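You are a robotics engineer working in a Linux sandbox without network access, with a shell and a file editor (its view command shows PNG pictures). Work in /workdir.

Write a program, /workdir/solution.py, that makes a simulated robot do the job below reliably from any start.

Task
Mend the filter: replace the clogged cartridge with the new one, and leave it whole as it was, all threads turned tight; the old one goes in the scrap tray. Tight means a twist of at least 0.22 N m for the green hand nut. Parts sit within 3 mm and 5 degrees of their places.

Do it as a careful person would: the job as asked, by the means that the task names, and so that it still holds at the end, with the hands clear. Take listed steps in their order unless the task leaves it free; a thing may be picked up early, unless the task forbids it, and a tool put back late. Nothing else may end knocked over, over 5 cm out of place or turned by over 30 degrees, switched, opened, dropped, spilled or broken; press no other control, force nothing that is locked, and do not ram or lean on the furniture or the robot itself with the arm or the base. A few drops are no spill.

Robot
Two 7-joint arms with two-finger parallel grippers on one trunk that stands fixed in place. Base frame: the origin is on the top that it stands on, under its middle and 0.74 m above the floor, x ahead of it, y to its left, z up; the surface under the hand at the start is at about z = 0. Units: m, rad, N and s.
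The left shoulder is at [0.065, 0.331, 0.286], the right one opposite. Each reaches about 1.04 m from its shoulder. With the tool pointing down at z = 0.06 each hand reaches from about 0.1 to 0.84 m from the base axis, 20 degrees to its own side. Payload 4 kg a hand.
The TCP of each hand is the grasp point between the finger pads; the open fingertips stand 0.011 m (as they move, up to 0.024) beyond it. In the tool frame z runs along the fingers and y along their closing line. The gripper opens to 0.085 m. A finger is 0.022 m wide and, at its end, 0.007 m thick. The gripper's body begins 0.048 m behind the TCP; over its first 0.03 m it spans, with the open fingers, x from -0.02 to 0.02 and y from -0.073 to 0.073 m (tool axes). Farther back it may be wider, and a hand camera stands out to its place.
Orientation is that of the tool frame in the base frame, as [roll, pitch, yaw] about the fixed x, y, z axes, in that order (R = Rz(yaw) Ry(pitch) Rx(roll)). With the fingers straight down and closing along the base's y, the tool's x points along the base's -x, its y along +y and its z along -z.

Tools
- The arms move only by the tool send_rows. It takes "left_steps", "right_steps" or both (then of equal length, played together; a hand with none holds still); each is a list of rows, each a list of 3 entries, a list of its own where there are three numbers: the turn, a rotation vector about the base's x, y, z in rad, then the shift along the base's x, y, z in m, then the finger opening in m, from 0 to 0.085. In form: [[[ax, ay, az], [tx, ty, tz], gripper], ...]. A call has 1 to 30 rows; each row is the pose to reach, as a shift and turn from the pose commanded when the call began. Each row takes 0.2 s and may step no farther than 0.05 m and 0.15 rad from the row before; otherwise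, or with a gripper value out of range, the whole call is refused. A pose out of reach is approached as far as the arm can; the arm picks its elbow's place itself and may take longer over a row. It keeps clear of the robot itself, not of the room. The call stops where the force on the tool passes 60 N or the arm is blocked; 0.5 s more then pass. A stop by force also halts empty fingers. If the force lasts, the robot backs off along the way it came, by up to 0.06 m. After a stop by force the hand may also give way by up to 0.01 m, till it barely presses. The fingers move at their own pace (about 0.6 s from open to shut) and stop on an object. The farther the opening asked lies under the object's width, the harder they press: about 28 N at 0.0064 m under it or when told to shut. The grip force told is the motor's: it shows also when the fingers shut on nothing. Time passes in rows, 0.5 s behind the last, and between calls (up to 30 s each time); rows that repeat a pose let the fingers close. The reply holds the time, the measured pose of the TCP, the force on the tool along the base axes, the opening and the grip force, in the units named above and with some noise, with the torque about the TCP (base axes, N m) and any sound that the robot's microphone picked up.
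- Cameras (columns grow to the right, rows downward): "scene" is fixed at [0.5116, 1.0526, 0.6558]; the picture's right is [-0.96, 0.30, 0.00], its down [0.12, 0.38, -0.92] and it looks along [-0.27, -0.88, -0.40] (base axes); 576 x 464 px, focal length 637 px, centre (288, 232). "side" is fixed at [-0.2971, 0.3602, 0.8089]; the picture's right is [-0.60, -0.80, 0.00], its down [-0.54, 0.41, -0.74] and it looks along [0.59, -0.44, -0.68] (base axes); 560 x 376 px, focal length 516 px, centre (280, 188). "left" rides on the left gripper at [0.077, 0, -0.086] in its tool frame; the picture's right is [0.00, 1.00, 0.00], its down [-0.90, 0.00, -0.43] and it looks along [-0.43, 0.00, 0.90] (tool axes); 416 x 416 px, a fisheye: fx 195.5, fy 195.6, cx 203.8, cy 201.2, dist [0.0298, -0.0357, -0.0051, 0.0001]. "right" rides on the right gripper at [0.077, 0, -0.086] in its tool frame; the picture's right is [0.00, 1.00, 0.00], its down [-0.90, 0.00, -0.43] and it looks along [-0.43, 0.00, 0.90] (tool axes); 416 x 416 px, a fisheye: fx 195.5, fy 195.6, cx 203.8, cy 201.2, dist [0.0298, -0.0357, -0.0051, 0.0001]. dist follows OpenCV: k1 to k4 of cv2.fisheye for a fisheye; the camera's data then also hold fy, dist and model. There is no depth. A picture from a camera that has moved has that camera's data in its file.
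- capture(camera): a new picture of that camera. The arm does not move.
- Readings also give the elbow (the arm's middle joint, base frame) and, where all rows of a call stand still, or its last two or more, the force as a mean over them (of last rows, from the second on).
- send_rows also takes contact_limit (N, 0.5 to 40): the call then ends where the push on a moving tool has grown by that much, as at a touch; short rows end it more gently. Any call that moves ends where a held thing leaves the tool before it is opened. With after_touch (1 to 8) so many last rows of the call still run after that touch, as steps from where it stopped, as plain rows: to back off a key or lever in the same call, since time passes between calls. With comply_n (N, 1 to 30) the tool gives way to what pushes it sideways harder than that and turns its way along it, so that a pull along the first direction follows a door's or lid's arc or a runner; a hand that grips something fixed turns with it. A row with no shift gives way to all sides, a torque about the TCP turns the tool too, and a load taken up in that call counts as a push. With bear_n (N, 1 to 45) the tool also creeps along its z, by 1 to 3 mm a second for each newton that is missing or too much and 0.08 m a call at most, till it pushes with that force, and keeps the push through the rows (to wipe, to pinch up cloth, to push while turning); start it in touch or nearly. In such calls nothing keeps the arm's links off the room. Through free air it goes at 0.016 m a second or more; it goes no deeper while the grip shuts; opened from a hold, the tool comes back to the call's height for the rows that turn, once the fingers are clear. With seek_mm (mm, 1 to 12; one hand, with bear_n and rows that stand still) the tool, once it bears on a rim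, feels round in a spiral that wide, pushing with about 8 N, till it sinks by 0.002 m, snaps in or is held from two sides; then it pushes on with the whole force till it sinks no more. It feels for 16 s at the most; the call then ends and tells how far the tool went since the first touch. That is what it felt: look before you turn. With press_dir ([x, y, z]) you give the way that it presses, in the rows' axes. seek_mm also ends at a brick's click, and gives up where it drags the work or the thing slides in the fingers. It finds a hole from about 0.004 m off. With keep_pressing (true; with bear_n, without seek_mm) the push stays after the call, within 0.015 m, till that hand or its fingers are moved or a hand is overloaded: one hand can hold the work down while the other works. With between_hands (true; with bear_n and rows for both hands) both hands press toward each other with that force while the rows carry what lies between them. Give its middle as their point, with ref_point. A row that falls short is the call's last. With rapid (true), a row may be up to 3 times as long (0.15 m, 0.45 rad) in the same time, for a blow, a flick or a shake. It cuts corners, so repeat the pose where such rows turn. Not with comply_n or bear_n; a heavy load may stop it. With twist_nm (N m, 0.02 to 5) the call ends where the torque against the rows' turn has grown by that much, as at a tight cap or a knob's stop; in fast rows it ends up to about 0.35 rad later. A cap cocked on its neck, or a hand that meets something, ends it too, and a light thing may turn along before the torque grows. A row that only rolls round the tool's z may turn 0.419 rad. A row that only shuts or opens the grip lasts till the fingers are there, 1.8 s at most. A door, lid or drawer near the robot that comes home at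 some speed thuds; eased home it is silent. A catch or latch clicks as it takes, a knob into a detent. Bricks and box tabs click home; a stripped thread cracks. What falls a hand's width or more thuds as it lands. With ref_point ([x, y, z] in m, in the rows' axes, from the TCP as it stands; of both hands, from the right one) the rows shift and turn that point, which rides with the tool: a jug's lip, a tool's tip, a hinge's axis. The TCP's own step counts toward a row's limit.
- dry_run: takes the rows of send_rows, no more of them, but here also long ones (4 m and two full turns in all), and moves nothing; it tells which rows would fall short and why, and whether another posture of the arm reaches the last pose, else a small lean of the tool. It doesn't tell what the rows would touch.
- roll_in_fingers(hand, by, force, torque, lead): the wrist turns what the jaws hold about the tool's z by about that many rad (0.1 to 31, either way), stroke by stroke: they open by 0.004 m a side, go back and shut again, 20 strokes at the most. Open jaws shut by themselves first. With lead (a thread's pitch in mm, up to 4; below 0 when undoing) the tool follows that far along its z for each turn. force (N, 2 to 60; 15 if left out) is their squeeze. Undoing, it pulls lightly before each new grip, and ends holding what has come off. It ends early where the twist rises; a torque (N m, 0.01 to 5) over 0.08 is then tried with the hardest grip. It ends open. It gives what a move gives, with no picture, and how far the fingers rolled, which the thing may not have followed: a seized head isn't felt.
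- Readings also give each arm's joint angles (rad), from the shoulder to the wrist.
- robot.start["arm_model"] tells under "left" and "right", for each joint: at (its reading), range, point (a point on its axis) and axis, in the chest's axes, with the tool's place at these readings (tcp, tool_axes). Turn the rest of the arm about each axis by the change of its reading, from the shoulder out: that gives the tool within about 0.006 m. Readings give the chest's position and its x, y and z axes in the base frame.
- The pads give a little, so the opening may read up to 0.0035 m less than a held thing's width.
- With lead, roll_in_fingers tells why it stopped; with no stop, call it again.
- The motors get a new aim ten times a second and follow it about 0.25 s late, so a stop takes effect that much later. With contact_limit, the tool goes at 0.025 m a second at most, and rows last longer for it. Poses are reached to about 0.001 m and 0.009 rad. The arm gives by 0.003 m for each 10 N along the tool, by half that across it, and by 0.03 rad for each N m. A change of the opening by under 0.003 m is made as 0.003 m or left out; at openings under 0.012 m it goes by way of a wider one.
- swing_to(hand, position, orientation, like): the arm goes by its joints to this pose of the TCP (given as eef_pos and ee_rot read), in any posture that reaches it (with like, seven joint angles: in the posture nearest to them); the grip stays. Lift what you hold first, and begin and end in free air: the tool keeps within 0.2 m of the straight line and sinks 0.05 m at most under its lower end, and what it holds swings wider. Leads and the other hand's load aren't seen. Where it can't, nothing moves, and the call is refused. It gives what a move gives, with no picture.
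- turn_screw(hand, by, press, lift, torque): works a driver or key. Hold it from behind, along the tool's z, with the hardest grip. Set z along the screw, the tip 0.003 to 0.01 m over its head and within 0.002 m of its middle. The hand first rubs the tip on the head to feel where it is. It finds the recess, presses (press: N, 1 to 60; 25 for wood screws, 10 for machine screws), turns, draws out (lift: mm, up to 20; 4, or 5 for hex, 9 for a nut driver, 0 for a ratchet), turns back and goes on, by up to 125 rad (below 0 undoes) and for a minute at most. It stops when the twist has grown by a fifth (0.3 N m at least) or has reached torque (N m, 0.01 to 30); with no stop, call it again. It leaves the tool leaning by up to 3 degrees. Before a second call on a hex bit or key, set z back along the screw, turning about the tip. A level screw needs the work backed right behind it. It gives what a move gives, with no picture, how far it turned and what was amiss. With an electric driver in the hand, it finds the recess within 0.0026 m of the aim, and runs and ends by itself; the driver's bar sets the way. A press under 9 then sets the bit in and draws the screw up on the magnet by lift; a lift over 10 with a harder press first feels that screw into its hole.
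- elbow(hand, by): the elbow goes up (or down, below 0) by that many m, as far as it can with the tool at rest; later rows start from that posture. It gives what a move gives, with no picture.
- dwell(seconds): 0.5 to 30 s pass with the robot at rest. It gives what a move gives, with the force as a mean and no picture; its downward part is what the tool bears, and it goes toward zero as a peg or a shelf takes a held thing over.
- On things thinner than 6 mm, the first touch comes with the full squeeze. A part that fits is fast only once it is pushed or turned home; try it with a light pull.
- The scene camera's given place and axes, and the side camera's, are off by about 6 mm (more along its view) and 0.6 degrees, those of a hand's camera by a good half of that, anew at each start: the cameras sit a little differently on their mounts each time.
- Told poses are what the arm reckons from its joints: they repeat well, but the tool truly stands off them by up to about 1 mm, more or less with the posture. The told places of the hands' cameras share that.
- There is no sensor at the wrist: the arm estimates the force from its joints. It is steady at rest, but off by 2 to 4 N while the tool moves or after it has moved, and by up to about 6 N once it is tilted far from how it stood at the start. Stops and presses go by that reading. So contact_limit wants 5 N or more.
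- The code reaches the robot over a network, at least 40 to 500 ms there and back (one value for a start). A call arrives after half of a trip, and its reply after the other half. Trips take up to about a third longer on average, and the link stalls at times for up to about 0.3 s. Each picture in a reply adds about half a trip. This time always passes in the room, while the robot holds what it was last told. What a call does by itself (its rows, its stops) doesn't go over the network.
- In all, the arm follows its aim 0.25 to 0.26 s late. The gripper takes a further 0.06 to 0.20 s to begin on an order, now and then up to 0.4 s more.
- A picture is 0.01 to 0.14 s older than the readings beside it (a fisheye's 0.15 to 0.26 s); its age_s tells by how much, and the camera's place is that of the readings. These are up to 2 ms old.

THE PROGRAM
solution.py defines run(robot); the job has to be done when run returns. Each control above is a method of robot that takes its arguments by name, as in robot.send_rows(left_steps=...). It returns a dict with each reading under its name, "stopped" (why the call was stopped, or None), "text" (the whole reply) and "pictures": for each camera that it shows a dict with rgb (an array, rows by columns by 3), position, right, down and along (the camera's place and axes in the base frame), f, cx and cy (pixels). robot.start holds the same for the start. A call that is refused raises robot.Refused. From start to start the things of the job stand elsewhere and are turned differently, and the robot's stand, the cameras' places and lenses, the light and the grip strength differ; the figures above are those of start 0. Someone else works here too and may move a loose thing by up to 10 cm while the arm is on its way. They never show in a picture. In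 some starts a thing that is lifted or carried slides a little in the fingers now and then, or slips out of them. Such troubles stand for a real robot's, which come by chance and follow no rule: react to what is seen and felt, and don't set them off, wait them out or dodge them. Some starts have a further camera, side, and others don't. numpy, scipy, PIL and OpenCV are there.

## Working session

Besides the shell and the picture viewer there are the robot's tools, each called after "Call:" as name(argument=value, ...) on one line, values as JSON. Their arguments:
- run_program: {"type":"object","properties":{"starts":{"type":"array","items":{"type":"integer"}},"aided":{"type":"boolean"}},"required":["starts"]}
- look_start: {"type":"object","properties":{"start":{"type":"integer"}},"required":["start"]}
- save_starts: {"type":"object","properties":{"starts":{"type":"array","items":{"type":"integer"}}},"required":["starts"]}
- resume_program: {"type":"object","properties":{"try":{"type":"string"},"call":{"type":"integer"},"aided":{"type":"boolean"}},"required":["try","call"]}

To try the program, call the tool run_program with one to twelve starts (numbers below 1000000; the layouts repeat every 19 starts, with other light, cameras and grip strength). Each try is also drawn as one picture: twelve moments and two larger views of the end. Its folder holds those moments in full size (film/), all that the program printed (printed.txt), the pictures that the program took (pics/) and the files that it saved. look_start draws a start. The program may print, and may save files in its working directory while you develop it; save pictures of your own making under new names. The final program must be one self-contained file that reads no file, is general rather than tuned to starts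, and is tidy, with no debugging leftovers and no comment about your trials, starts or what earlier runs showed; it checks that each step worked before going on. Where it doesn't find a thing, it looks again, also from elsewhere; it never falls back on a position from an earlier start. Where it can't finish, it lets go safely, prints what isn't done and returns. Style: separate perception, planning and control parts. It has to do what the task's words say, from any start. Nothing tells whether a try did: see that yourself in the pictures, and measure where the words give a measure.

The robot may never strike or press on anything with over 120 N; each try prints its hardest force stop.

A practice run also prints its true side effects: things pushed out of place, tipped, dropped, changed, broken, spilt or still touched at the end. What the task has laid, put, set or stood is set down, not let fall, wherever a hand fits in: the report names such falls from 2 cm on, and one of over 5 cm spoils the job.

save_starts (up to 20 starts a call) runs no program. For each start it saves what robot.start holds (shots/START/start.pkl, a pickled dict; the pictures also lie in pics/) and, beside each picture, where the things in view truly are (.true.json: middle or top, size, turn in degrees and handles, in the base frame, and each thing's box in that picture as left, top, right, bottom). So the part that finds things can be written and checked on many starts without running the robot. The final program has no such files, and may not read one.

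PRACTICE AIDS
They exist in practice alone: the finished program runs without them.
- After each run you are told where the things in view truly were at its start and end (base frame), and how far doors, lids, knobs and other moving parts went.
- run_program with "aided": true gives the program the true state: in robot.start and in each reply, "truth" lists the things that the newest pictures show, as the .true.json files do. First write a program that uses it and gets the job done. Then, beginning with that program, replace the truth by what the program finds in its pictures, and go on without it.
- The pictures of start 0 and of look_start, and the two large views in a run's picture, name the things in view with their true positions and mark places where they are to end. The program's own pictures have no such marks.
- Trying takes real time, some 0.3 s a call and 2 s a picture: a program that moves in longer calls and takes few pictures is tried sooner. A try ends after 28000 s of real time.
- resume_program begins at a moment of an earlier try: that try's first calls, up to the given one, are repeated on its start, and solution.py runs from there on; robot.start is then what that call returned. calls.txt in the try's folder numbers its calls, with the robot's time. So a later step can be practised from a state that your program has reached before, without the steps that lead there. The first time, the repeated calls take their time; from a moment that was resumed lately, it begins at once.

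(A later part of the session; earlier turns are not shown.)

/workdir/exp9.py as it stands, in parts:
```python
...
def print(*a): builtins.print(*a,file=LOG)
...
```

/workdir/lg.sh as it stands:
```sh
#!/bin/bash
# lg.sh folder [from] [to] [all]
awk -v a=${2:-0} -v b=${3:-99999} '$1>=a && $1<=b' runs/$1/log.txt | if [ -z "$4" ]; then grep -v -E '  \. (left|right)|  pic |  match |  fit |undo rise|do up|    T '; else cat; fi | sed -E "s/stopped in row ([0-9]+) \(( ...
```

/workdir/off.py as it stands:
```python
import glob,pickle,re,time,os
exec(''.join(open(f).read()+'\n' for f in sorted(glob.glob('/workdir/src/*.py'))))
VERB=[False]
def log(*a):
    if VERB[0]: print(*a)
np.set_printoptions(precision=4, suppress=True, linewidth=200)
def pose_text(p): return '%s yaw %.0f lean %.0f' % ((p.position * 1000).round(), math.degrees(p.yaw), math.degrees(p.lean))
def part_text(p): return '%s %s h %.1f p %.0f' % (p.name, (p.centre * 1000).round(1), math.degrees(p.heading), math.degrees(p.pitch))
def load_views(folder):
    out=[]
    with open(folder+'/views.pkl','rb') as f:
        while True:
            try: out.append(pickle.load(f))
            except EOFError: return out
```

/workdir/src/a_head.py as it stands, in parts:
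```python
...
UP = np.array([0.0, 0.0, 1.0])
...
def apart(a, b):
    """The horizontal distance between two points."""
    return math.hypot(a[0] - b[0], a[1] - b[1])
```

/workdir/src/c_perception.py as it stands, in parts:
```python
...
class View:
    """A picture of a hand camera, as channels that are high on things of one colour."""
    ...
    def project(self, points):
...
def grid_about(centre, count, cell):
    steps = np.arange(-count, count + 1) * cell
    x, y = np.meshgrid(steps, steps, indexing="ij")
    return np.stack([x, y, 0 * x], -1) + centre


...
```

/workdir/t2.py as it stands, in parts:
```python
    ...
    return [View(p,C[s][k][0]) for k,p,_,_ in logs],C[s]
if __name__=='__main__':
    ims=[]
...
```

Call:
run_program(starts=[40,41,43,44,45,47,55,48,50,53], aided=true)

```text
start 40: the program ran to its end; ended at 583 s after 355 calls; force stops 0; side effects: fh old was dropped, not set down; picture: runs/015_start40/film.png
truly, at the start (base frame, m): new cartridge middle [0.228, 0.16, 0.048], turned -36.0 degrees; filter bell middle [0.139, 0.02, 0.101], turned -90.0 degrees; clamp yoke middle [0.139, 0.02, 0.146], turned -90.0 degrees; green hand nut middle [0.139, 0.076, 0.165], turned -90.0 degrees; green hand nut middle [0.139, -0.036, 0.165], turned -90.0 degrees; scrap tray top [0.269, -0.095, 0.004], turned 89.0 degrees; filter leaflet middle [0.428, 0.256, 0.133], turned -86.0 degrees; scrap tray middle [0.269, -0.095, 0.018], turned -91.0 degrees
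truly, at the end (base frame, m): new cartridge middle [0.283, 0.073, 0.02], turned -162.0 degrees; filter bell middle [0.533, 0.03, 0.028], turned 84.0 degrees; clamp yoke middle [0.208, -0.013, 0.042], turned -90.0 degrees; green hand nut middle [0.246, 0.064, 0.015], turned -82.0 degrees; green hand nut middle [0.256, -0.12, 0.017], turned -5.0 degrees; clogged cartridge middle [0.139, 0.02, 0.088], turned -85.0 degrees; scrap tray top [0.273, -0.097, 0.004], turned 91.0 degrees; filter leaflet middle [0.43, 0.258, 0.133], turned -86.0 degrees; scrap tray middle [0.273, -0.097, 0.018], turned -89.0 degrees; label feeder middle [0.14, 0.525, 0.038], turned -90.0 degrees; label middle [0.094, 0.525, 0.075], turned -90.0 degrees
layout 2
right [ 0.43 -0.1 ] ([0.255, -0.12, 0.017], 0)
left  [ 0.43 -0.1 ] ([0.267, 0.066, 0.015], 90)
yoke [ 0.42 -0.12] ([0.208, -0.013, 0.042], 2)
bell [ 0.43 -0.1 ] ([0.533, 0.03, 0.028], 90)
clogg [0.14 0.02] ([0.139, 0.02, 0.088], 0)
new c [ 0.43 -0.1 ] ([0.283, 0.073, 0.02], 90)

start 41: the program ran to its end; ended at 514 s after 291 calls; force stops 0; side effects: none; picture: runs/015_start41/film.png
truly, at the start (base frame, m): new cartridge middle [0.284, 0.1, 0.048], turned 138.0 degrees; filter bell middle [0.189, -0.03, 0.101], turned -90.0 degrees; clamp yoke middle [0.189, -0.03, 0.146], turned -90.0 degrees; green hand nut middle [0.189, 0.026, 0.165], turned -90.0 degrees; green hand nut middle [0.189, -0.086, 0.165], turned -90.0 degrees; scrap tray top [0.34, -0.118, 0.004], turned 57.0 degrees; filter leaflet middle [0.472, 0.208, 0.133], turned -87.0 degrees; scrap tray middle [0.34, -0.118, 0.018], turned -123.0 degrees
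truly, at the end (base frame, m): new cartridge middle [0.284, 0.1, 0.048], turned 138.0 degrees; filter bell middle [0.189, -0.03, 0.101], turned -21.0 degrees; clamp yoke middle [0.096, 0.089, 0.006], turned -119.0 degrees; green hand nut middle [0.248, -0.334, 0.015], turned 18.0 degrees; green hand nut middle [0.189, -0.132, 0.013], turned 17.0 degrees; scrap tray top [0.34, -0.118, 0.004], turned 57.0 degrees; scrap tray middle [0.34, -0.118, 0.018], turned -123.0 degrees; filter leaflet middle [0.472, 0.208, 0.133], turned -87.0 degrees
layout 3
right [ 0.19 -0.24] ([0.189, -0.134, 0.013], 0)
left  [ 0.19 -0.23] ([0.248, -0.334, 0.015], 90)
yoke [ 0.09 -0.18] ([0.096, 0.089, 0.006], 180)
bell [ 0.16 -0.23] ([0.189, -0.03, 0.101], 0)

start 43: the program ran to its end; ended at 548 s after 358 calls; force stops 0; side effects: fh bell is still touched; fh old was dropped, not set down; fh yoke was dropped, not set down; fh bell was dropped, not set down; picture: runs/015_start43/film.png
truly, at the start (base frame, m): new cartridge middle [0.192, 0.224, 0.048], turned -124.0 degrees; filter bell middle [0.189, -0.03, 0.101], turned -90.0 degrees; clamp yoke middle [0.189, -0.03, 0.146], turned -90.0 degrees; green hand nut middle [0.189, 0.026, 0.165], turned -90.0 degrees; green hand nut middle [0.189, -0.086, 0.165], turned -90.0 degrees; scrap tray top [0.211, -0.273, 0.004], turned 87.0 degrees; filter leaflet middle [0.424, 0.251, 0.133], turned -87.0 degrees; scrap tray middle [0.211, -0.273, 0.018], turned -93.0 degrees
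truly, at the end (base frame, m): new cartridge middle [0.191, 0.226, 0.048], turned -124.0 degrees; filter bell middle [0.068, -0.075, 0.04], turned 37.0 degrees; clamp yoke middle [0.373, -0.119, 0.006], turned -82.0 degrees; green hand nut middle [0.275, -0.017, 0.013], turned 15.0 degrees; green hand nut middle [0.316, -0.1, 0.013], turned -26.0 degrees; clogged cartridge middle [0.068, 0.114, 0.02], turned -11.0 degrees; scrap tray top [0.211, -0.273, 0.004], turned 87.0 degrees; filter leaflet middle [0.424, 0.251, 0.133], turned -87.0 degrees; label middle [0.145, 0.475, 0.075], turned -90.0 degrees; label feeder middle [0.19, 0.475, 0.038], turned -90.0 degrees
truly, parts that move: mailer right inner wall turns from 90 (shut) to 0 (open) degrees: 0 at the start, 0 to 0 on the way, 0 at the end
layout 5
right [ 0.35 -0.1 ] ([0.316, -0.1, 0.013], 0)
left  [ 0.42 -0.1 ] ([0.275, -0.017, 0.013], 0)
yoke [ 0.4  -0.13] ([0.373, -0.119, 0.006], 0)
bell [ 0.06 -0.17] ([0.068, -0.075, 0.04], 77)
clogg [ 0.07 -0.18] ([0.068, 0.114, 0.02], 90)
new c [0.19 0.22] ([0.191, 0.226, 0.048], 0)

start 44: the program ran to its end; ended at 539 s after 353 calls; force stops 0; side effects: none; picture: runs/015_start44/film.png
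truly, at the start (base frame, m): new cartridge middle [0.321, 0.137, 0.048], turned 69.0 degrees; filter bell middle [0.189, 0.07, 0.101], turned -90.0 degrees; clamp yoke middle [0.189, 0.07, 0.146], turned -90.0 degrees; green hand nut middle [0.189, 0.126, 0.165], turned -90.0 degrees; green hand nut middle [0.189, 0.014, 0.165], turned -90.0 degrees; scrap tray top [0.206, -0.124, 0.004], turned 97.0 degrees; filter leaflet middle [0.522, 0.199, 0.133], turned -94.0 degrees
truly, at the end (base frame, m): new cartridge middle [0.327, 0.153, 0.048], turned 71.0 degrees; filter bell middle [0.356, 0.285, 0.028], turned 127.0 degrees; clamp yoke middle [0.361, -0.119, 0.006], turned -59.0 degrees; green hand nut middle [0.362, 0.091, 0.015], turned -33.0 degrees; green hand nut middle [0.294, 0.038, 0.015], turned -156.0 degrees; clogged cartridge middle [0.188, 0.07, 0.088], turned -106.0 degrees; scrap tray top [0.206, -0.124, 0.004], turned 97.0 degrees; filter leaflet middle [0.522, 0.199, 0.133], turned -94.0 degrees; scrap tray middle [0.206, -0.124, 0.018], turned -83.0 degrees; label middle [0.144, 0.575, 0.075], turned -90.0 degrees; label feeder middle [0.19, 0.575, 0.038], turned -90.0 degrees
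layout 6
right [ 0.38 -0.14] ([0.294, 0.038, 0.015], 90)
left  [ 0.38 -0.14] ([0.362, 0.091, 0.015], 90)
yoke [ 0.4  -0.13] ([0.361, -0.119, 0.006], 180)
bell [0.34 0.29] ([0.356, 0.285, 0.028], 90)
clogg [0.19 0.07] ([0.188, 0.07, 0.088], 0)
new c [0.33 0.15] ([0.327, 0.153, 0.048], 0)

start 45: the program ran to its end; ended at 651 s after 354 calls; force stops 0; side effects: fh old was dropped, not set down; picture: runs/015_start45/film.png
truly, at the start (base frame, m): new cartridge middle [0.186, 0.186, 0.048], turned -166.0 degrees; filter bell middle [0.189, -0.03, 0.101], turned -90.0 degrees; clamp yoke middle [0.189, -0.03, 0.146], turned -90.0 degrees; green hand nut middle [0.189, 0.026, 0.165], turned -90.0 degrees; green hand nut middle [0.189, -0.086, 0.165], turned -90.0 degrees; scrap tray top [0.211, -0.225, 0.004], turned 68.0 degrees; filter leaflet middle [0.46, 0.198, 0.133], turned -98.0 degrees; scrap tray middle [0.211, -0.225, 0.018], turned -112.0 degrees
truly, at the end (base frame, m): new cartridge middle [0.277, 0.162, 0.02], turned -108.0 degrees; filter bell middle [0.084, -0.035, 0.028], turned -23.0 degrees; clamp yoke middle [0.374, -0.182, 0.006], turned -33.0 degrees; green hand nut middle [0.316, 0.287, 0.013], turned -160.0 degrees; green hand nut middle [0.311, 0.036, 0.015], turned -43.0 degrees; clogged cartridge middle [0.189, -0.031, 0.088], turned -93.0 degrees; scrap tray top [0.211, -0.225, 0.004], turned 68.0 degrees; filter leaflet middle [0.46, 0.198, 0.133], turned -98.0 degrees; scrap tray middle [0.211, -0.225, 0.018], turned -112.0 degrees; label feeder middle [0.19, 0.475, 0.038], turned -90.0 degrees; label middle [0.144, 0.475, 0.075], turned -90.0 degrees
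truly, parts that move: mailer right inner wall turns from 90 (shut) to 0 (open) degrees: 0 at the start, 0 to 0 on the way, 0 at the end; mailer right wall top turns from 90 (shut) to 0 (open) degrees: 0 at the start, 0 to 0 on the way, 0 at the end
layout 7
right [ 0.35 -0.11] ([0.311, 0.036, 0.015], 90)
left  [ 0.35 -0.11] ([0.316, 0.287, 0.013], 180)
yoke [ 0.38 -0.15] ([0.374, -0.182, 0.006], 0)
bell [ 0.06 -0.19] ([0.084, -0.035, 0.028], 90)
clogg [ 0.19 -0.03] ([0.189, -0.031, 0.088], 0)
new c [0.19 0.19] ([0.277, 0.162, 0.02], 90)

start 47: the program ran to its end; ended at 545 s after 351 calls; force stops 0; side effects: none; picture: runs/015_start47/film.png
truly, at the start (base frame, m): new cartridge middle [0.162, 0.231, 0.048], turned 64.0 degrees; filter bell middle [0.189, 0.07, 0.101], turned -90.0 degrees; clamp yoke middle [0.189, 0.07, 0.146], turned -90.0 degrees; green hand nut middle [0.189, 0.126, 0.165], turned -90.0 degrees; green hand nut middle [0.189, 0.014, 0.165], turned -90.0 degrees; scrap tray top [0.331, -0.134, 0.004], turned 112.0 degrees; filter leaflet middle [0.456, 0.218, 0.133], turned -78.0 degrees
truly, at the end (base frame, m): new cartridge middle [0.136, 0.25, 0.02], turned 49.0 degrees; filter bell middle [0.289, 0.458, 0.028], turned -175.0 degrees; clamp yoke middle [0.166, -0.143, 0.006], turned -59.0 degrees; green hand nut middle [0.082, -0.032, 0.013], turned -12.0 degrees; green hand nut middle [0.173, -0.047, 0.013], turned -6.0 degrees; clogged cartridge middle [0.189, 0.07, 0.088], turned -60.0 degrees; scrap tray top [0.331, -0.134, 0.004], turned 112.0 degrees; filter leaflet middle [0.456, 0.218, 0.133], turned -78.0 degrees; label middle [0.144, 0.575, 0.075], turned -90.0 degrees; label feeder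 middle [0.19, 0.575, 0.038], turned -90.0 degrees; scrap tray middle [0.331, -0.134, 0.018], turned -68.0 degrees
truly, parts that move: mailer right inner wall turns from 90 (shut) to 0 (open) degrees: 0 at the start, 0 to 0 on the way, 0 at the end; mailer right wall top turns from 90 (shut) to 0 (open) degrees: 0 at the start, 0 to 0 on the way, 0 at the end; mailer right back ear turns from 90 (shut) to 0 (open) degrees: 0 at the start, 0 to 0 on the way, 0 at the end; mailer right outer wall turns from 90 (shut) to 0 (open) degrees: -0 at the start, -0 to -0 on the way, -0 at the end; mailer right lid wing turns from 90 (shut) to 0 (open) degrees: 0 at the start, 0 to 0 on the way, 0 at the end; mailer right front ear turns from 90 (shut) to 0 (open) degrees: -0 at the start, -0 to -0 on the way, -0 at the end
layout 9
right [ 0.16 -0.14] ([0.173, -0.047, 0.013], 0)
left  [ 0.15 -0.14] ([0.082, -0.032, 0.013], 0)
yoke [ 0.16 -0.19] ([0.166, -0.143, 0.006], 0)
bell [0.3  0.12] ([0.289, 0.458, 0.028], 90)
clogg [0.19 0.07] ([0.189, 0.07, 0.088], 0)
new c [0.16 0.23] ([0.136, 0.25, 0.02], 90)

start 55: the program ran to its end; ended at 555 s after 363 calls; force stops 0; side effects: fh old was dropped, not set down; picture: runs/015_start55/film.png
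truly, at the start (base frame, m): new cartridge middle [0.135, -0.212, 0.048], turned 41.0 degrees; filter bell middle [0.111, -0.07, 0.101], turned 90.0 degrees; clamp yoke middle [0.111, -0.07, 0.146], turned 90.0 degrees; green hand nut middle [0.111, -0.126, 0.165], turned 90.0 degrees; green hand nut middle [0.111, -0.014, 0.165], turned 90.0 degrees; scrap tray top [0.199, 0.096, 0.004], turned -115.0 degrees; label middle [0.155, -0.575, 0.075], turned 90.0 degrees
truly, at the end (base frame, m): new cartridge middle [0.068, -0.213, 0.02], turned 116.0 degrees; filter bell middle [0.076, 0.08, 0.061], turned 105.0 degrees; clamp yoke middle [0.27, -0.034, 0.006], turned 96.0 degrees; green hand nut middle [0.244, -0.072, 0.013], turned 164.0 degrees; green hand nut middle [0.097, 0.231, 0.015], turned 157.0 degrees; clogged cartridge middle [0.175, -0.126, 0.036], turned -42.0 degrees; scrap tray top [0.203, 0.095, 0.004], turned -117.0 degrees; filter leaflet middle [-0.203, -0.216, 0.133], turned 83.0 degrees; scrap tray middle [0.203, 0.095, 0.018], turned 63.0 degrees; label feeder middle [0.11, -0.575, 0.038], turned 90.0 degrees; label middle [0.155, -0.575, 0.075], turned 90.0 degrees
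layout 17
right [ 0.26 -0.07] ([0.243, -0.08, 0.013], 0)
left  [0.06 0.19] ([0.097, 0.231, 0.015], 90)
yoke [ 0.31 -0.02] ([0.27, -0.034, 0.006], 180)
bell [0.06 0.13] ([0.076, 0.08, 0.061], 0)
clogg [0.24 0.22] ([0.175, -0.126, 0.036], 111)
new c [ 0.13 -0.21] ([0.068, -0.213, 0.02], 90)

start 48: the program ran to its end; ended at 585 s after 361 calls; force stops 0; side effects: fh old was dropped, not set down; fh yoke was dropped, not set down; fh bell was dropped, not set down; picture: runs/015_start48/film.png
truly, at the start (base frame, m): new cartridge middle [0.213, 0.279, 0.048], turned 68.0 degrees; filter bell middle [0.189, 0.02, 0.101], turned -90.0 degrees; clamp yoke middle [0.189, 0.02, 0.146], turned -90.0 degrees; green hand nut middle [0.189, 0.076, 0.165], turned -90.0 degrees; green hand nut middle [0.189, -0.036, 0.165], turned -90.0 degrees; scrap tray top [0.334, -0.144, 0.004], turned 85.0 degrees; filter leaflet middle [0.473, 0.18, 0.133], turned -85.0 degrees; scrap tray middle [0.334, -0.144, 0.018], turned -95.0 degrees
truly, at the end (base frame, m): new cartridge middle [0.213, 0.287, 0.048], turned 71.0 degrees; filter bell middle [0.206, 0.177, 0.028], turned -71.0 degrees; clamp yoke middle [0.067, 0.023, 0.006], turned -96.0 degrees; green hand nut middle [0.037, 0.108, 0.013], turned -157.0 degrees; green hand nut middle [0.152, -0.146, 0.013], turned -34.0 degrees; clogged cartridge middle [0.297, 0.053, 0.02], turned -161.0 degrees; scrap tray top [0.334, -0.144, 0.004], turned 85.0 degrees; filter leaflet middle [0.473, 0.18, 0.133], turned -85.0 degrees; label middle [0.145, 0.525, 0.075], turned -90.0 degrees; label feeder middle [0.19, 0.525, 0.038], turned -90.0 degrees; scrap tray middle [0.334, -0.144, 0.018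], turned -95.0 degrees
truly, parts that move: mailer right inner wall turns from 90 (shut) to 0 (open) degrees: 0 at the start, 0 to 0 on the way, 0 at the end
layout 10
right [ 0.15 -0.17] ([0.152, -0.146, 0.013], 0)
left  [ 0.06 -0.16] ([0.044, 0.104, 0.013], 180)
yoke [ 0.08 -0.2 ] ([0.067, 0.023, 0.006], 0)
bell [0.29 0.16] ([0.206, 0.177, 0.028], 90)
clogg [ 0.32 -0.02] ([0.297, 0.053, 0.02], 90)
new c [0.21 0.28] ([0.213, 0.287, 0.048], 0)

start 50: the program ran to its end; ended at 614 s after 356 calls; force stops 0; side effects: fh old was dropped, not set down; picture: runs/015_start50/film.png
truly, at the start (base frame, m): new cartridge middle [0.133, 0.182, 0.048], turned 174.0 degrees; filter bell middle [0.139, 0.02, 0.101], turned -90.0 degrees; clamp yoke middle [0.139, 0.02, 0.146], turned -90.0 degrees; green hand nut middle [0.139, 0.076, 0.165], turned -90.0 degrees; green hand nut middle [0.139, -0.036, 0.165], turned -90.0 degrees; scrap tray top [0.034, -0.164, 0.004], turned 123.0 degrees; filter leaflet middle [0.393, 0.262, 0.133], turned -85.0 degrees
truly, at the end (base frame, m): new cartridge middle [0.176, 0.204, 0.02], turned 157.0 degrees; filter bell middle [0.438, -0.088, 0.028], turned -102.0 degrees; clamp yoke middle [0.283, -0.161, 0.006], turned -82.0 degrees; green hand nut middle [0.422, -0.334, 0.015], turned 71.0 degrees; green hand nut middle [0.255, 0.11, 0.015], turned 110.0 degrees; clogged cartridge middle [0.256, -0.352, 0.02], turned 22.0 degrees; scrap tray top [0.034, -0.164, 0.004], turned 123.0 degrees; filter leaflet middle [0.393, 0.262, 0.133], turned -85.0 degrees; label feeder middle [0.14, 0.525, 0.038], turned -90.0 degrees; label middle [0.094, 0.525, 0.075], turned -90.0 degrees; scrap tray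 middle [0.034, -0.164, 0.018], turned -57.0 degrees
layout 12
right [ 0.3 -0.1] ([0.255, 0.11, 0.015], 90)
left  [ 0.29 -0.1 ] ([0.422, -0.334, 0.015], 90)
yoke [ 0.3  -0.16] ([0.283, -0.161, 0.006], 0)
bell [ 0.44 -0.11] ([0.438, -0.088, 0.028], 90)
clogg [ 0.2  -0.22] ([0.256, -0.352, 0.02], 90)
new c [ 0.38 -0.19] ([0.176, 0.204, 0.02], 90)

start 53: the program ran to its end; ended at 509 s after 290 calls; force stops 0; side effects: none; picture: runs/015_start53/film.png
truly, at the start (base frame, m): new cartridge middle [0.218, 0.196, 0.048], turned -93.0 degrees; filter bell middle [0.189, -0.03, 0.101], turned -90.0 degrees; clamp yoke middle [0.189, -0.03, 0.146], turned -90.0 degrees; green hand nut middle [0.189, 0.026, 0.165], turned -90.0 degrees; green hand nut middle [0.189, -0.086, 0.165], turned -90.0 degrees; scrap tray top [0.294, -0.255, 0.004], turned 88.0 degrees; filter leaflet middle [0.437, 0.134, 0.133], turned -82.0 degrees; scrap tray middle [0.294, -0.255, 0.018], turned -92.0 degrees
truly, at the end (base frame, m): new cartridge middle [0.218, 0.196, 0.048], turned -93.0 degrees; filter bell middle [0.189, -0.03, 0.101], turned -94.0 degrees; clamp yoke middle [0.119, -0.159, 0.014], turned 6.0 degrees; green hand nut middle [0.125, 0.01, 0.017], turned 168.0 degrees; green hand nut middle [0.163, -0.182, 0.013], turned 7.0 degrees; scrap tray top [0.294, -0.255, 0.004], turned 88.0 degrees; filter leaflet middle [0.437, 0.134, 0.133], turned -82.0 degrees; scrap tray middle [0.294, -0.255, 0.018], turned -92.0 degrees
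layout 15
right [ 0.15 -0.23] ([0.162, -0.178, 0.013], 0)
left  [ 0.06 -0.18] ([0.125, 0.01, 0.017], 164)
yoke [ 0.06 -0.18] ([0.119, -0.159, 0.014], 59)
bell [ 0.19 -0.03] ([0.189, -0.03, 0.101], 0)
```

```bash
cd /workdir; grep -h "lower short" runs/012*/log.txt runs/014*/log.txt | awk '{printf "%s ", $4}'; echo; cat > rest.py <<'E'
from off import *
def rests(pattern='runs/015*'):
    """(folder, name, truth, search views, close views)"""
    out=[]
    for d in sorted(glob.glob(pattern)):
        R={r['n']:r for r in load_views(d)}; cur=None
        for line in open(d+'/log.txt'):
            w=line.split()
            if 'DROPPED' in line: cur=dict(d=d,name=line.split('DROPPED ')[1].split(' [')[0],far=[],close=[],t=None); out.append(cur); key='far'
            elif cur and 'REST' in line: cur['t']=eval(line[line.index('{'):]) if '{' in line else None; key='close'
            elif cur and w[1]=='pic' : cur[key].append(R[int(w[2])])
            elif cur and w[1]=='go' and 'lookout' not in line: cur=None
    return out
if __name__=='__main__':
    import sys
    ims=[]
    for c in rests():
        if not any(k in c['name'] for k in sys.argv[1].split(',')) or not c['t'] or not c['close']: continue
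        half=float(sys.argv[2]); 
        for r in c['close'][:int(sys.argv[3])][::-1][:1]:
            v=View(r['picture'],r['mount']); G=grid_about(np.array(c['t']['centre']),100,half/100)[::-1,::-1]; u,w=np.moveaxis(v.project(G),-1,0).astype(np.float32)
            im=cv2.remap(r['picture']['rgb'][...,::-1].copy(),u,w,cv2.INTER_CUBIC); e=(v.eye-c['t']['centre'])*1000
            cv2.putText(im,'%s %d t%d y%d'%(c['d'][-2:],r['n'],c['t']['tilt'],c['t']['yaw']),(2,12),0,0.42,(0,255,255),1); cv2.putText(im,'%d %d %d'%tuple(e),(2,196),0,0.42,(0,255,255),1); ims.append(im)
    while len(ims)%6: ims.append(ims[0]*0)
    cv2.imwrite('v/a.png',np.vstack([np.hstack(ims[i:i+6]) for i in range(0,len(ims),6)]))
E
python rest.py nut 0.04 2
```

```text
0.3 -0.1 0.1 0.6 -0.1 0.1 0.1 0.0 0.1 0.3 0.6 -0.2 -0.5 0.0 0.1 0.3 0.1 0.2 0.0 -3.4 -4.2 0.2 0.2 -0.3 -0.2 0.2 -0.3 -0.1 0.0 0.1 0.1 7.4 6.6 7.1 7.4 7.2 7.9 7.3 6.4 6.6 7.4 7.6 7.2 7.8 7.6 7.3 7.6 6.2 -0.2 0.3 -0.3 -1.1 0.1 0.4 2.6 0.1 -0.2 7.6 0.0 0.1 27.5 5.4 0.0 -0.7 5.7 7.3 7.2 -0.6 0.4 -0.1 -0.2 0.1 0.0 0.0 0.1 -0.0 -0.1 0.0 0.1 0.2 -0.2 -0.5 -0.2 0.1 0.1 0.5 0.0 -0.1 -0.2 0.3 -0.2 -0.6 -0.6 0.0 0.3 -0.1 0.4 -0.3 
```

View /workdir/v/a.png

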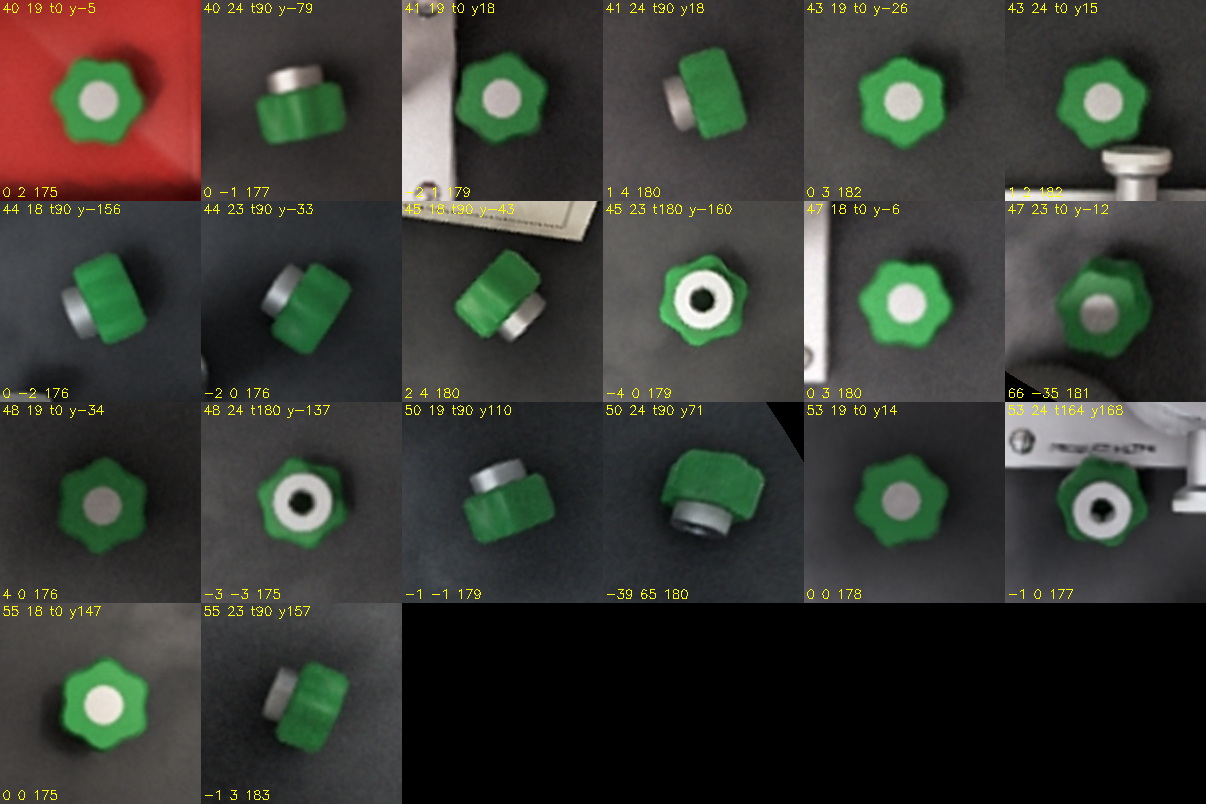

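```bash
cd /workdir && python rest.py bell,cartridge,yoke 0.1 1; grep -c "lower short [2-9]\.\|lower short [0-9][0-9]\." runs/012*/log.txt runs/014*/log.txt | grep -v ":0"
```

```text
runs/014_start39/log.txt:17
runs/014_start42/log.txt:7
```

View /workdir/v/a.png

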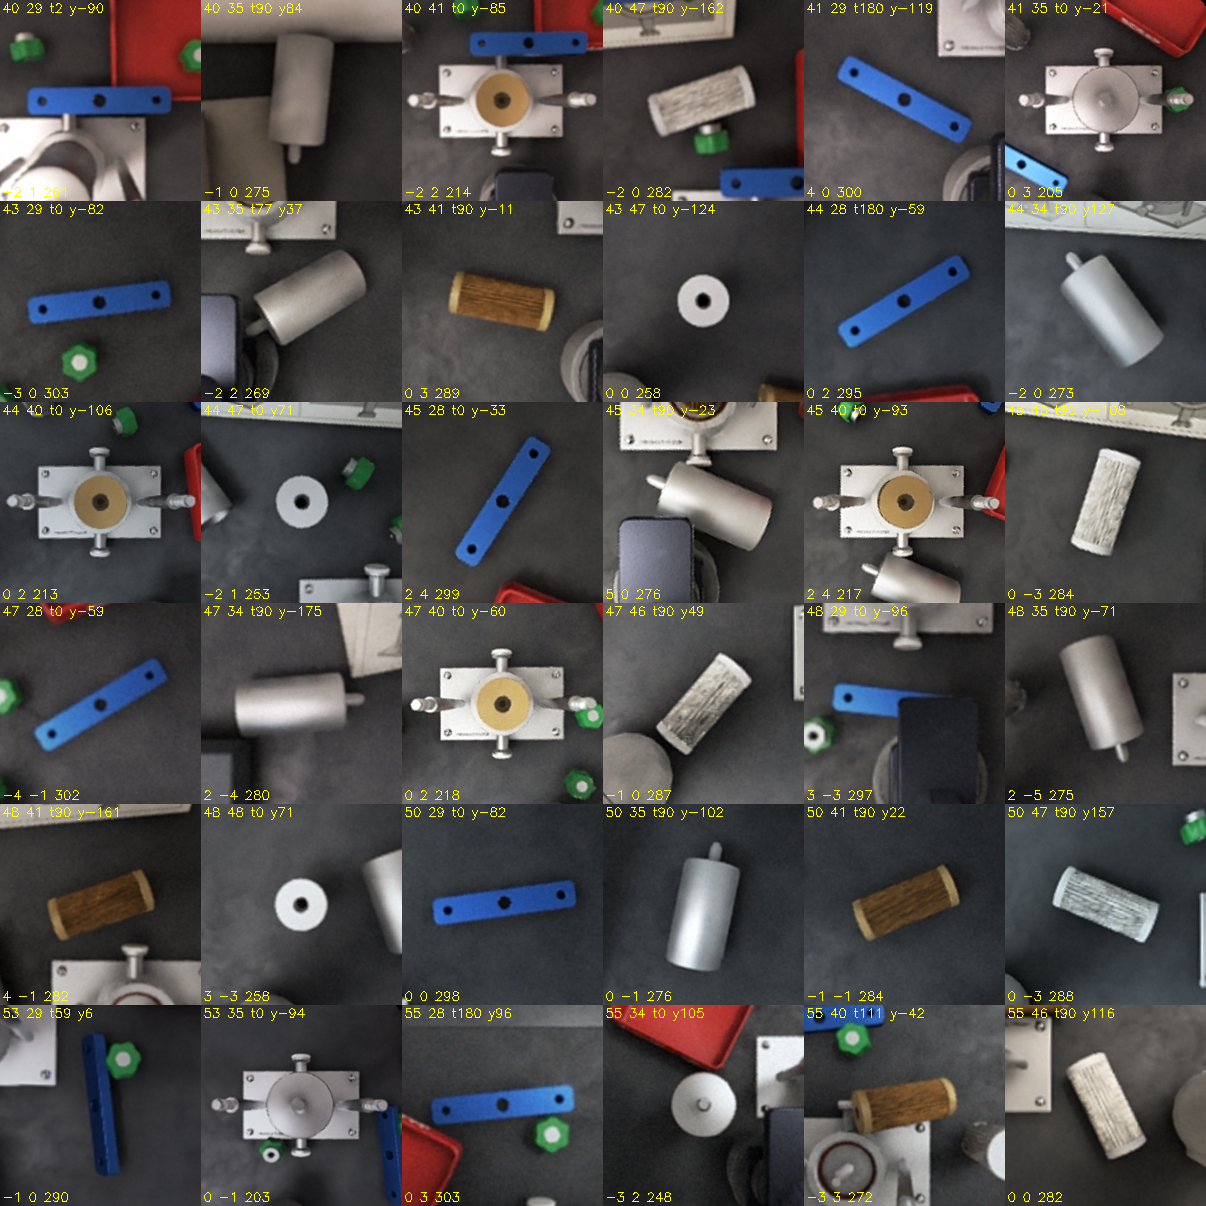

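```bash
cd /workdir && f(){ W=150 ./lg.sh $1 $2 $3 all | sed -E 's/ q7 [-0-9.]*//; s/tw [-0-9.]*//; s/gf [-0-9.]*//; s/elb \[[^]]*\]//' | grep -v "match\|fit "; }; t=$(grep -m1 "lower short 7" runs/014_start39/log.txt | awk '{print int($1)}'); f 014_start39 $((t-22)) $((t+8)) | cut -c1-140; f 014_start39 $((t+8)) $((t+100)) | grep "TOUCH\|    T " | grep -v lower | cut -c1-110 | awk 'NR%2==1' | head -40
```

```text
 536.8         . left [282.6 366.5  84.2] yaw 240 lean 0 gap 74.4  F [0.7, -1.3, 0.9]    
 537.9         . left [282.3 365.1  85.1] yaw 240 lean 0 gap 74.4  F [0.3, -2.7, -0.4]    
 539.3         . left [283.2 365.3  85.2] yaw 240 lean 0 gap 56.1  F [1.2, -1.8, 1.1]    
 539.3         T filter bell [0.282, 0.365, 0.061] yaw 45.0 tilt 0
 539.3         pic 32
 539.3   in hand bell [282.9 365.9  50. ] h 269.9 p 0 -> bell [283.1 366.4  50. ] h 269.9 p 0
 539.3   go the filter left cost 0.90 [187.6  70.3 125.2] yaw 135 lean 0 3
 541.9         . left [282.1 365.3 296.6] yaw 240 lean 0 gap 56.1  F [0.9, -1.3, -1.8]    
 541.9         T filter bell [0.281, 0.365, 0.272] yaw 45.0 tilt 0
 546.2         . left [188.2  70.2 285.5] yaw 135 lean 0 gap 56.1  F [0.6, -2.1, -2.3]    
 546.2         T filter bell [0.188, 0.071, 0.261] yaw -60.0 tilt 0
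 549.5         . left [187.4  70.5 223. ] yaw 135 lean 0 gap 56.1  F [0.8, -1.8, -1.5]    
 549.5         T filter bell [0.187, 0.072, 0.198] yaw -60.0 tilt 0
 550.7         . left [187.8  70.4 225.7] yaw 135 lean -0 gap 56.1  F [0.5, -1.4, -2.3]    
 550.7         T filter bell [0.188, 0.072, 0.201] yaw -60.0 tilt 0
 555.4         . left [187.8  70.2 166. ] yaw 135 lean -0 gap 56.1  F [0.3, -2.0, -1.3]    
 555.4         T filter bell [0.187, 0.072, 0.142] yaw -60.0 tilt 1
 558.8         . left [187.4  70.1 132.6] yaw 135 lean -0 gap 56.1  F [1.2, -2.6, -0.6]   TOUCH
 558.8         T new cartridge [0.188, 0.07, 0.088] yaw 86.0 tilt 0
 558.8         T filter bell [0.187, 0.072, 0.108] yaw -60.0 tilt 2
 558.8   lower short 7.4 TOUCH
 558.8         pic 33
 558.8   seated? bell [188.7  70.1  90. ] h 134.9 p 0 -> bell [181.2  76.9  90. ] h 134.9 p 0
 560.3         . left [187.5  70.3 135.5] yaw 135 lean 0 gap 56.1  F [0.5, -2.5, -0.6]    
 560.3         T filter bell [0.187, 0.072, 0.111] yaw -60.0 tilt 2
 561.8         . left [188.8  69.4 131.8] yaw 135 lean 1 gap 56.1  F [1.2, -1.6, -1.6]   TOUCH
 561.8         T new cartridge [0.188, 0.071, 0.088] yaw 85.0 tilt 0
 561.8         T filter bell [0.188, 0.071, 0.107] yaw -60.0 tilt 4
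 561.8   lower short 6.6 TOUCH
 561.8         pic 34
 561.8   seated? bell [188.7  70.1  90. ] h 134.9 p 0 -> None
 563.4         . left [188.7  70.7 135.1] yaw 134 lean -0 gap 56.1  F [-0.5, -2.2, -1.1]    
 563.4         T new cartridge [0.189, 0.071, 0.088] yaw 83.0 tilt 0
 563.4         T filter bell [0.188, 0.072, 0.11] yaw -60.0 tilt 3
 564.6         . left [188.9  71.  132.3] yaw 135 lean 0 gap 56.1  F [0.5, -2.1, -0.9]   TOUCH
 564.6         T filter bell [0.188, 0.072, 0.108] yaw -60.0 tilt 3
 564.6   lower short 7.1 TOUCH
 564.6         pic 35
 564.6   seated? bell [188.7  70.1  90. ] h 134.9 p 0 -> None
 566.1         T filter bell [0.188, 0.073, 0.111] yaw -60.0 tilt 2
 567.4         T filter bell [0.188, 0.073, 0.108] yaw -60.0 tilt 2
 569.0         T filter bell [0.187, 0.073, 0.111] yaw -60.0 tilt 1
 570.3         T new cartridge [0.189, 0.071, 0.089] yaw 82.0 tilt 0
 571.9         T new cartridge [0.188, 0.07, 0.088] yaw 78.0 tilt 0
 573.2         . left [185.9  70.1 133.1] yaw 135 lean 0 gap 56.1  F [1.6, -2.8, -0.9]   TOUCH
 574.8         T new cartridge [0.188, 0.07, 0.088] yaw 75.0 tilt 0
 576.3         . left [187.1  68.7 132.5] yaw 135 lean -0 gap 56.1  F [1.6, -2.7, -1.1]   TOUCH
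 577.8         T new cartridge [0.188, 0.07, 0.088] yaw 73.0 tilt 0
 579.2         . left [188.2  68.9 131.6] yaw 135 lean 1 gap 56.1  F [2.5, -2.6, -2.2]   TOUCH
 579.2         T filter bell [0.188, 0.07, 0.107] yaw -60.0 tilt 4
 580.8         T filter bell [0.191, 0.072, 0.111] yaw -60.0 tilt 4
 582.2         T new cartridge [0.188, 0.071, 0.088] yaw 81.0 tilt 0
 583.7         T filter bell [0.19, 0.073, 0.111] yaw -61.0 tilt 2
 584.9         T filter bell [0.19, 0.074, 0.109] yaw -61.0 tilt 1
 587.8         . left [188.8  73.3 132.8] yaw 135 lean -0 gap 56.1  F [-0.4, -4.1, -1.4]   TOUCH
 589.4         T new cartridge [0.189, 0.071, 0.088] yaw 86.0 tilt 0
 590.7         . left [187.2  73.4 132.4] yaw 135 lean 0 gap 56.1  F [1.6, -3.3, -2.3]   TOUCH
 592.3         T filter bell [0.185, 0.074, 0.112] yaw -61.0 tilt 0
 593.6         T new cartridge [0.188, 0.071, 0.088] yaw 79.0 tilt 0
 595.2         T filter bell [0.184, 0.072, 0.112] yaw -60.0 tilt 0
 596.4         T filter bell [0.184, 0.072, 0.109] yaw -60.0 tilt 0
 598.0         T filter bell [0.184, 0.069, 0.111] yaw -61.0 tilt 0
 599.3         T filter bell [0.184, 0.069, 0.109] yaw -61.0 tilt 0
 602.2         . left [185.9  66.6 132.8] yaw 135 lean -0 gap 56.1  F [-0.1, -2.0, -1.2]   TOUCH
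 603.7         T filter bell [0.189, 0.068, 0.111] yaw -61.0 tilt 0
 605.2         T filter bell [0.189, 0.068, 0.107] yaw -61.0 tilt 0
 608.5         . left [189.5  68.6 125. ] yaw 135 lean 0 gap 56.1  F [0.0, -2.7, -1.5]   TOUCH
 609.8         T filter bell [0.189, 0.07, 0.101] yaw -61.0 tilt 0
 631.1         T clamp yoke [0.19, 0.071, 0.206] yaw -90.0 tilt 0
 634.2         T clamp yoke [0.19, 0.071, 0.18] yaw -89.0 tilt 0
 637.7         T clamp yoke [0.189, 0.071, 0.146] yaw -90.0 tilt 0
 656.4         T green hand nut [0.19, 0.014, 0.213] yaw -45.0 tilt 0
```

```bash
cd /workdir && cat > t10.py <<'E'
from off import *
ims=[]; S=[]
for d in sorted(glob.glob('runs/01[245]*')):
    for r in load_views(d):
        if not np.any(r['mount']) or not r['truth']: continue
        for t in r['truth']:
            if 'bell' in t['name'] and t['tilt']<1 and apart(t['centre'],r['position'])<0.01 and 0.01<r['position'][2]-t['centre'][2]<0.125 and not any(x['name']=='clamp yoke' and x['centre'][2]>0.1 for x in r['truth']):
                S.append((d[-2:],r,np.array(t['centre'])))
pickle.dump(S,open('bells.pkl','wb')); print(len(S))
for d,r,c in S[::2][:36]:
    v=View(r['picture'],r['mount']); c=c+UP*0.0395; g=grid_about(np.zeros(3),100,0.00036); G=c+g[...,:1]*r['axes'][:,0]+g[...,1:2]*r['axes'][:,1]
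    u,w=np.moveaxis(v.project(G),-1,0).astype(np.float32)
    im=cv2.remap(r['picture']['rgb'][...,::-1].copy(),u,w,cv2.INTER_CUBIC)
    for a in np.linspace(0,6.28,36): im[int(100+0.028/0.00036*np.cos(a)),int(100+0.028/0.00036*np.sin(a))]=(255,0,255)
    cv2.putText(im,d+' %d'%r['n'],(4,16),0,0.5,(0,255,255),1); ims.append(im)
while len(ims)%6: ims.append(ims[0]*0)
cv2.imwrite('v/a.png',np.vstack([np.hstack(ims[i:i+6]) for i in range(0,len(ims),6)]))
E
python t10.py
```

```text
73
```

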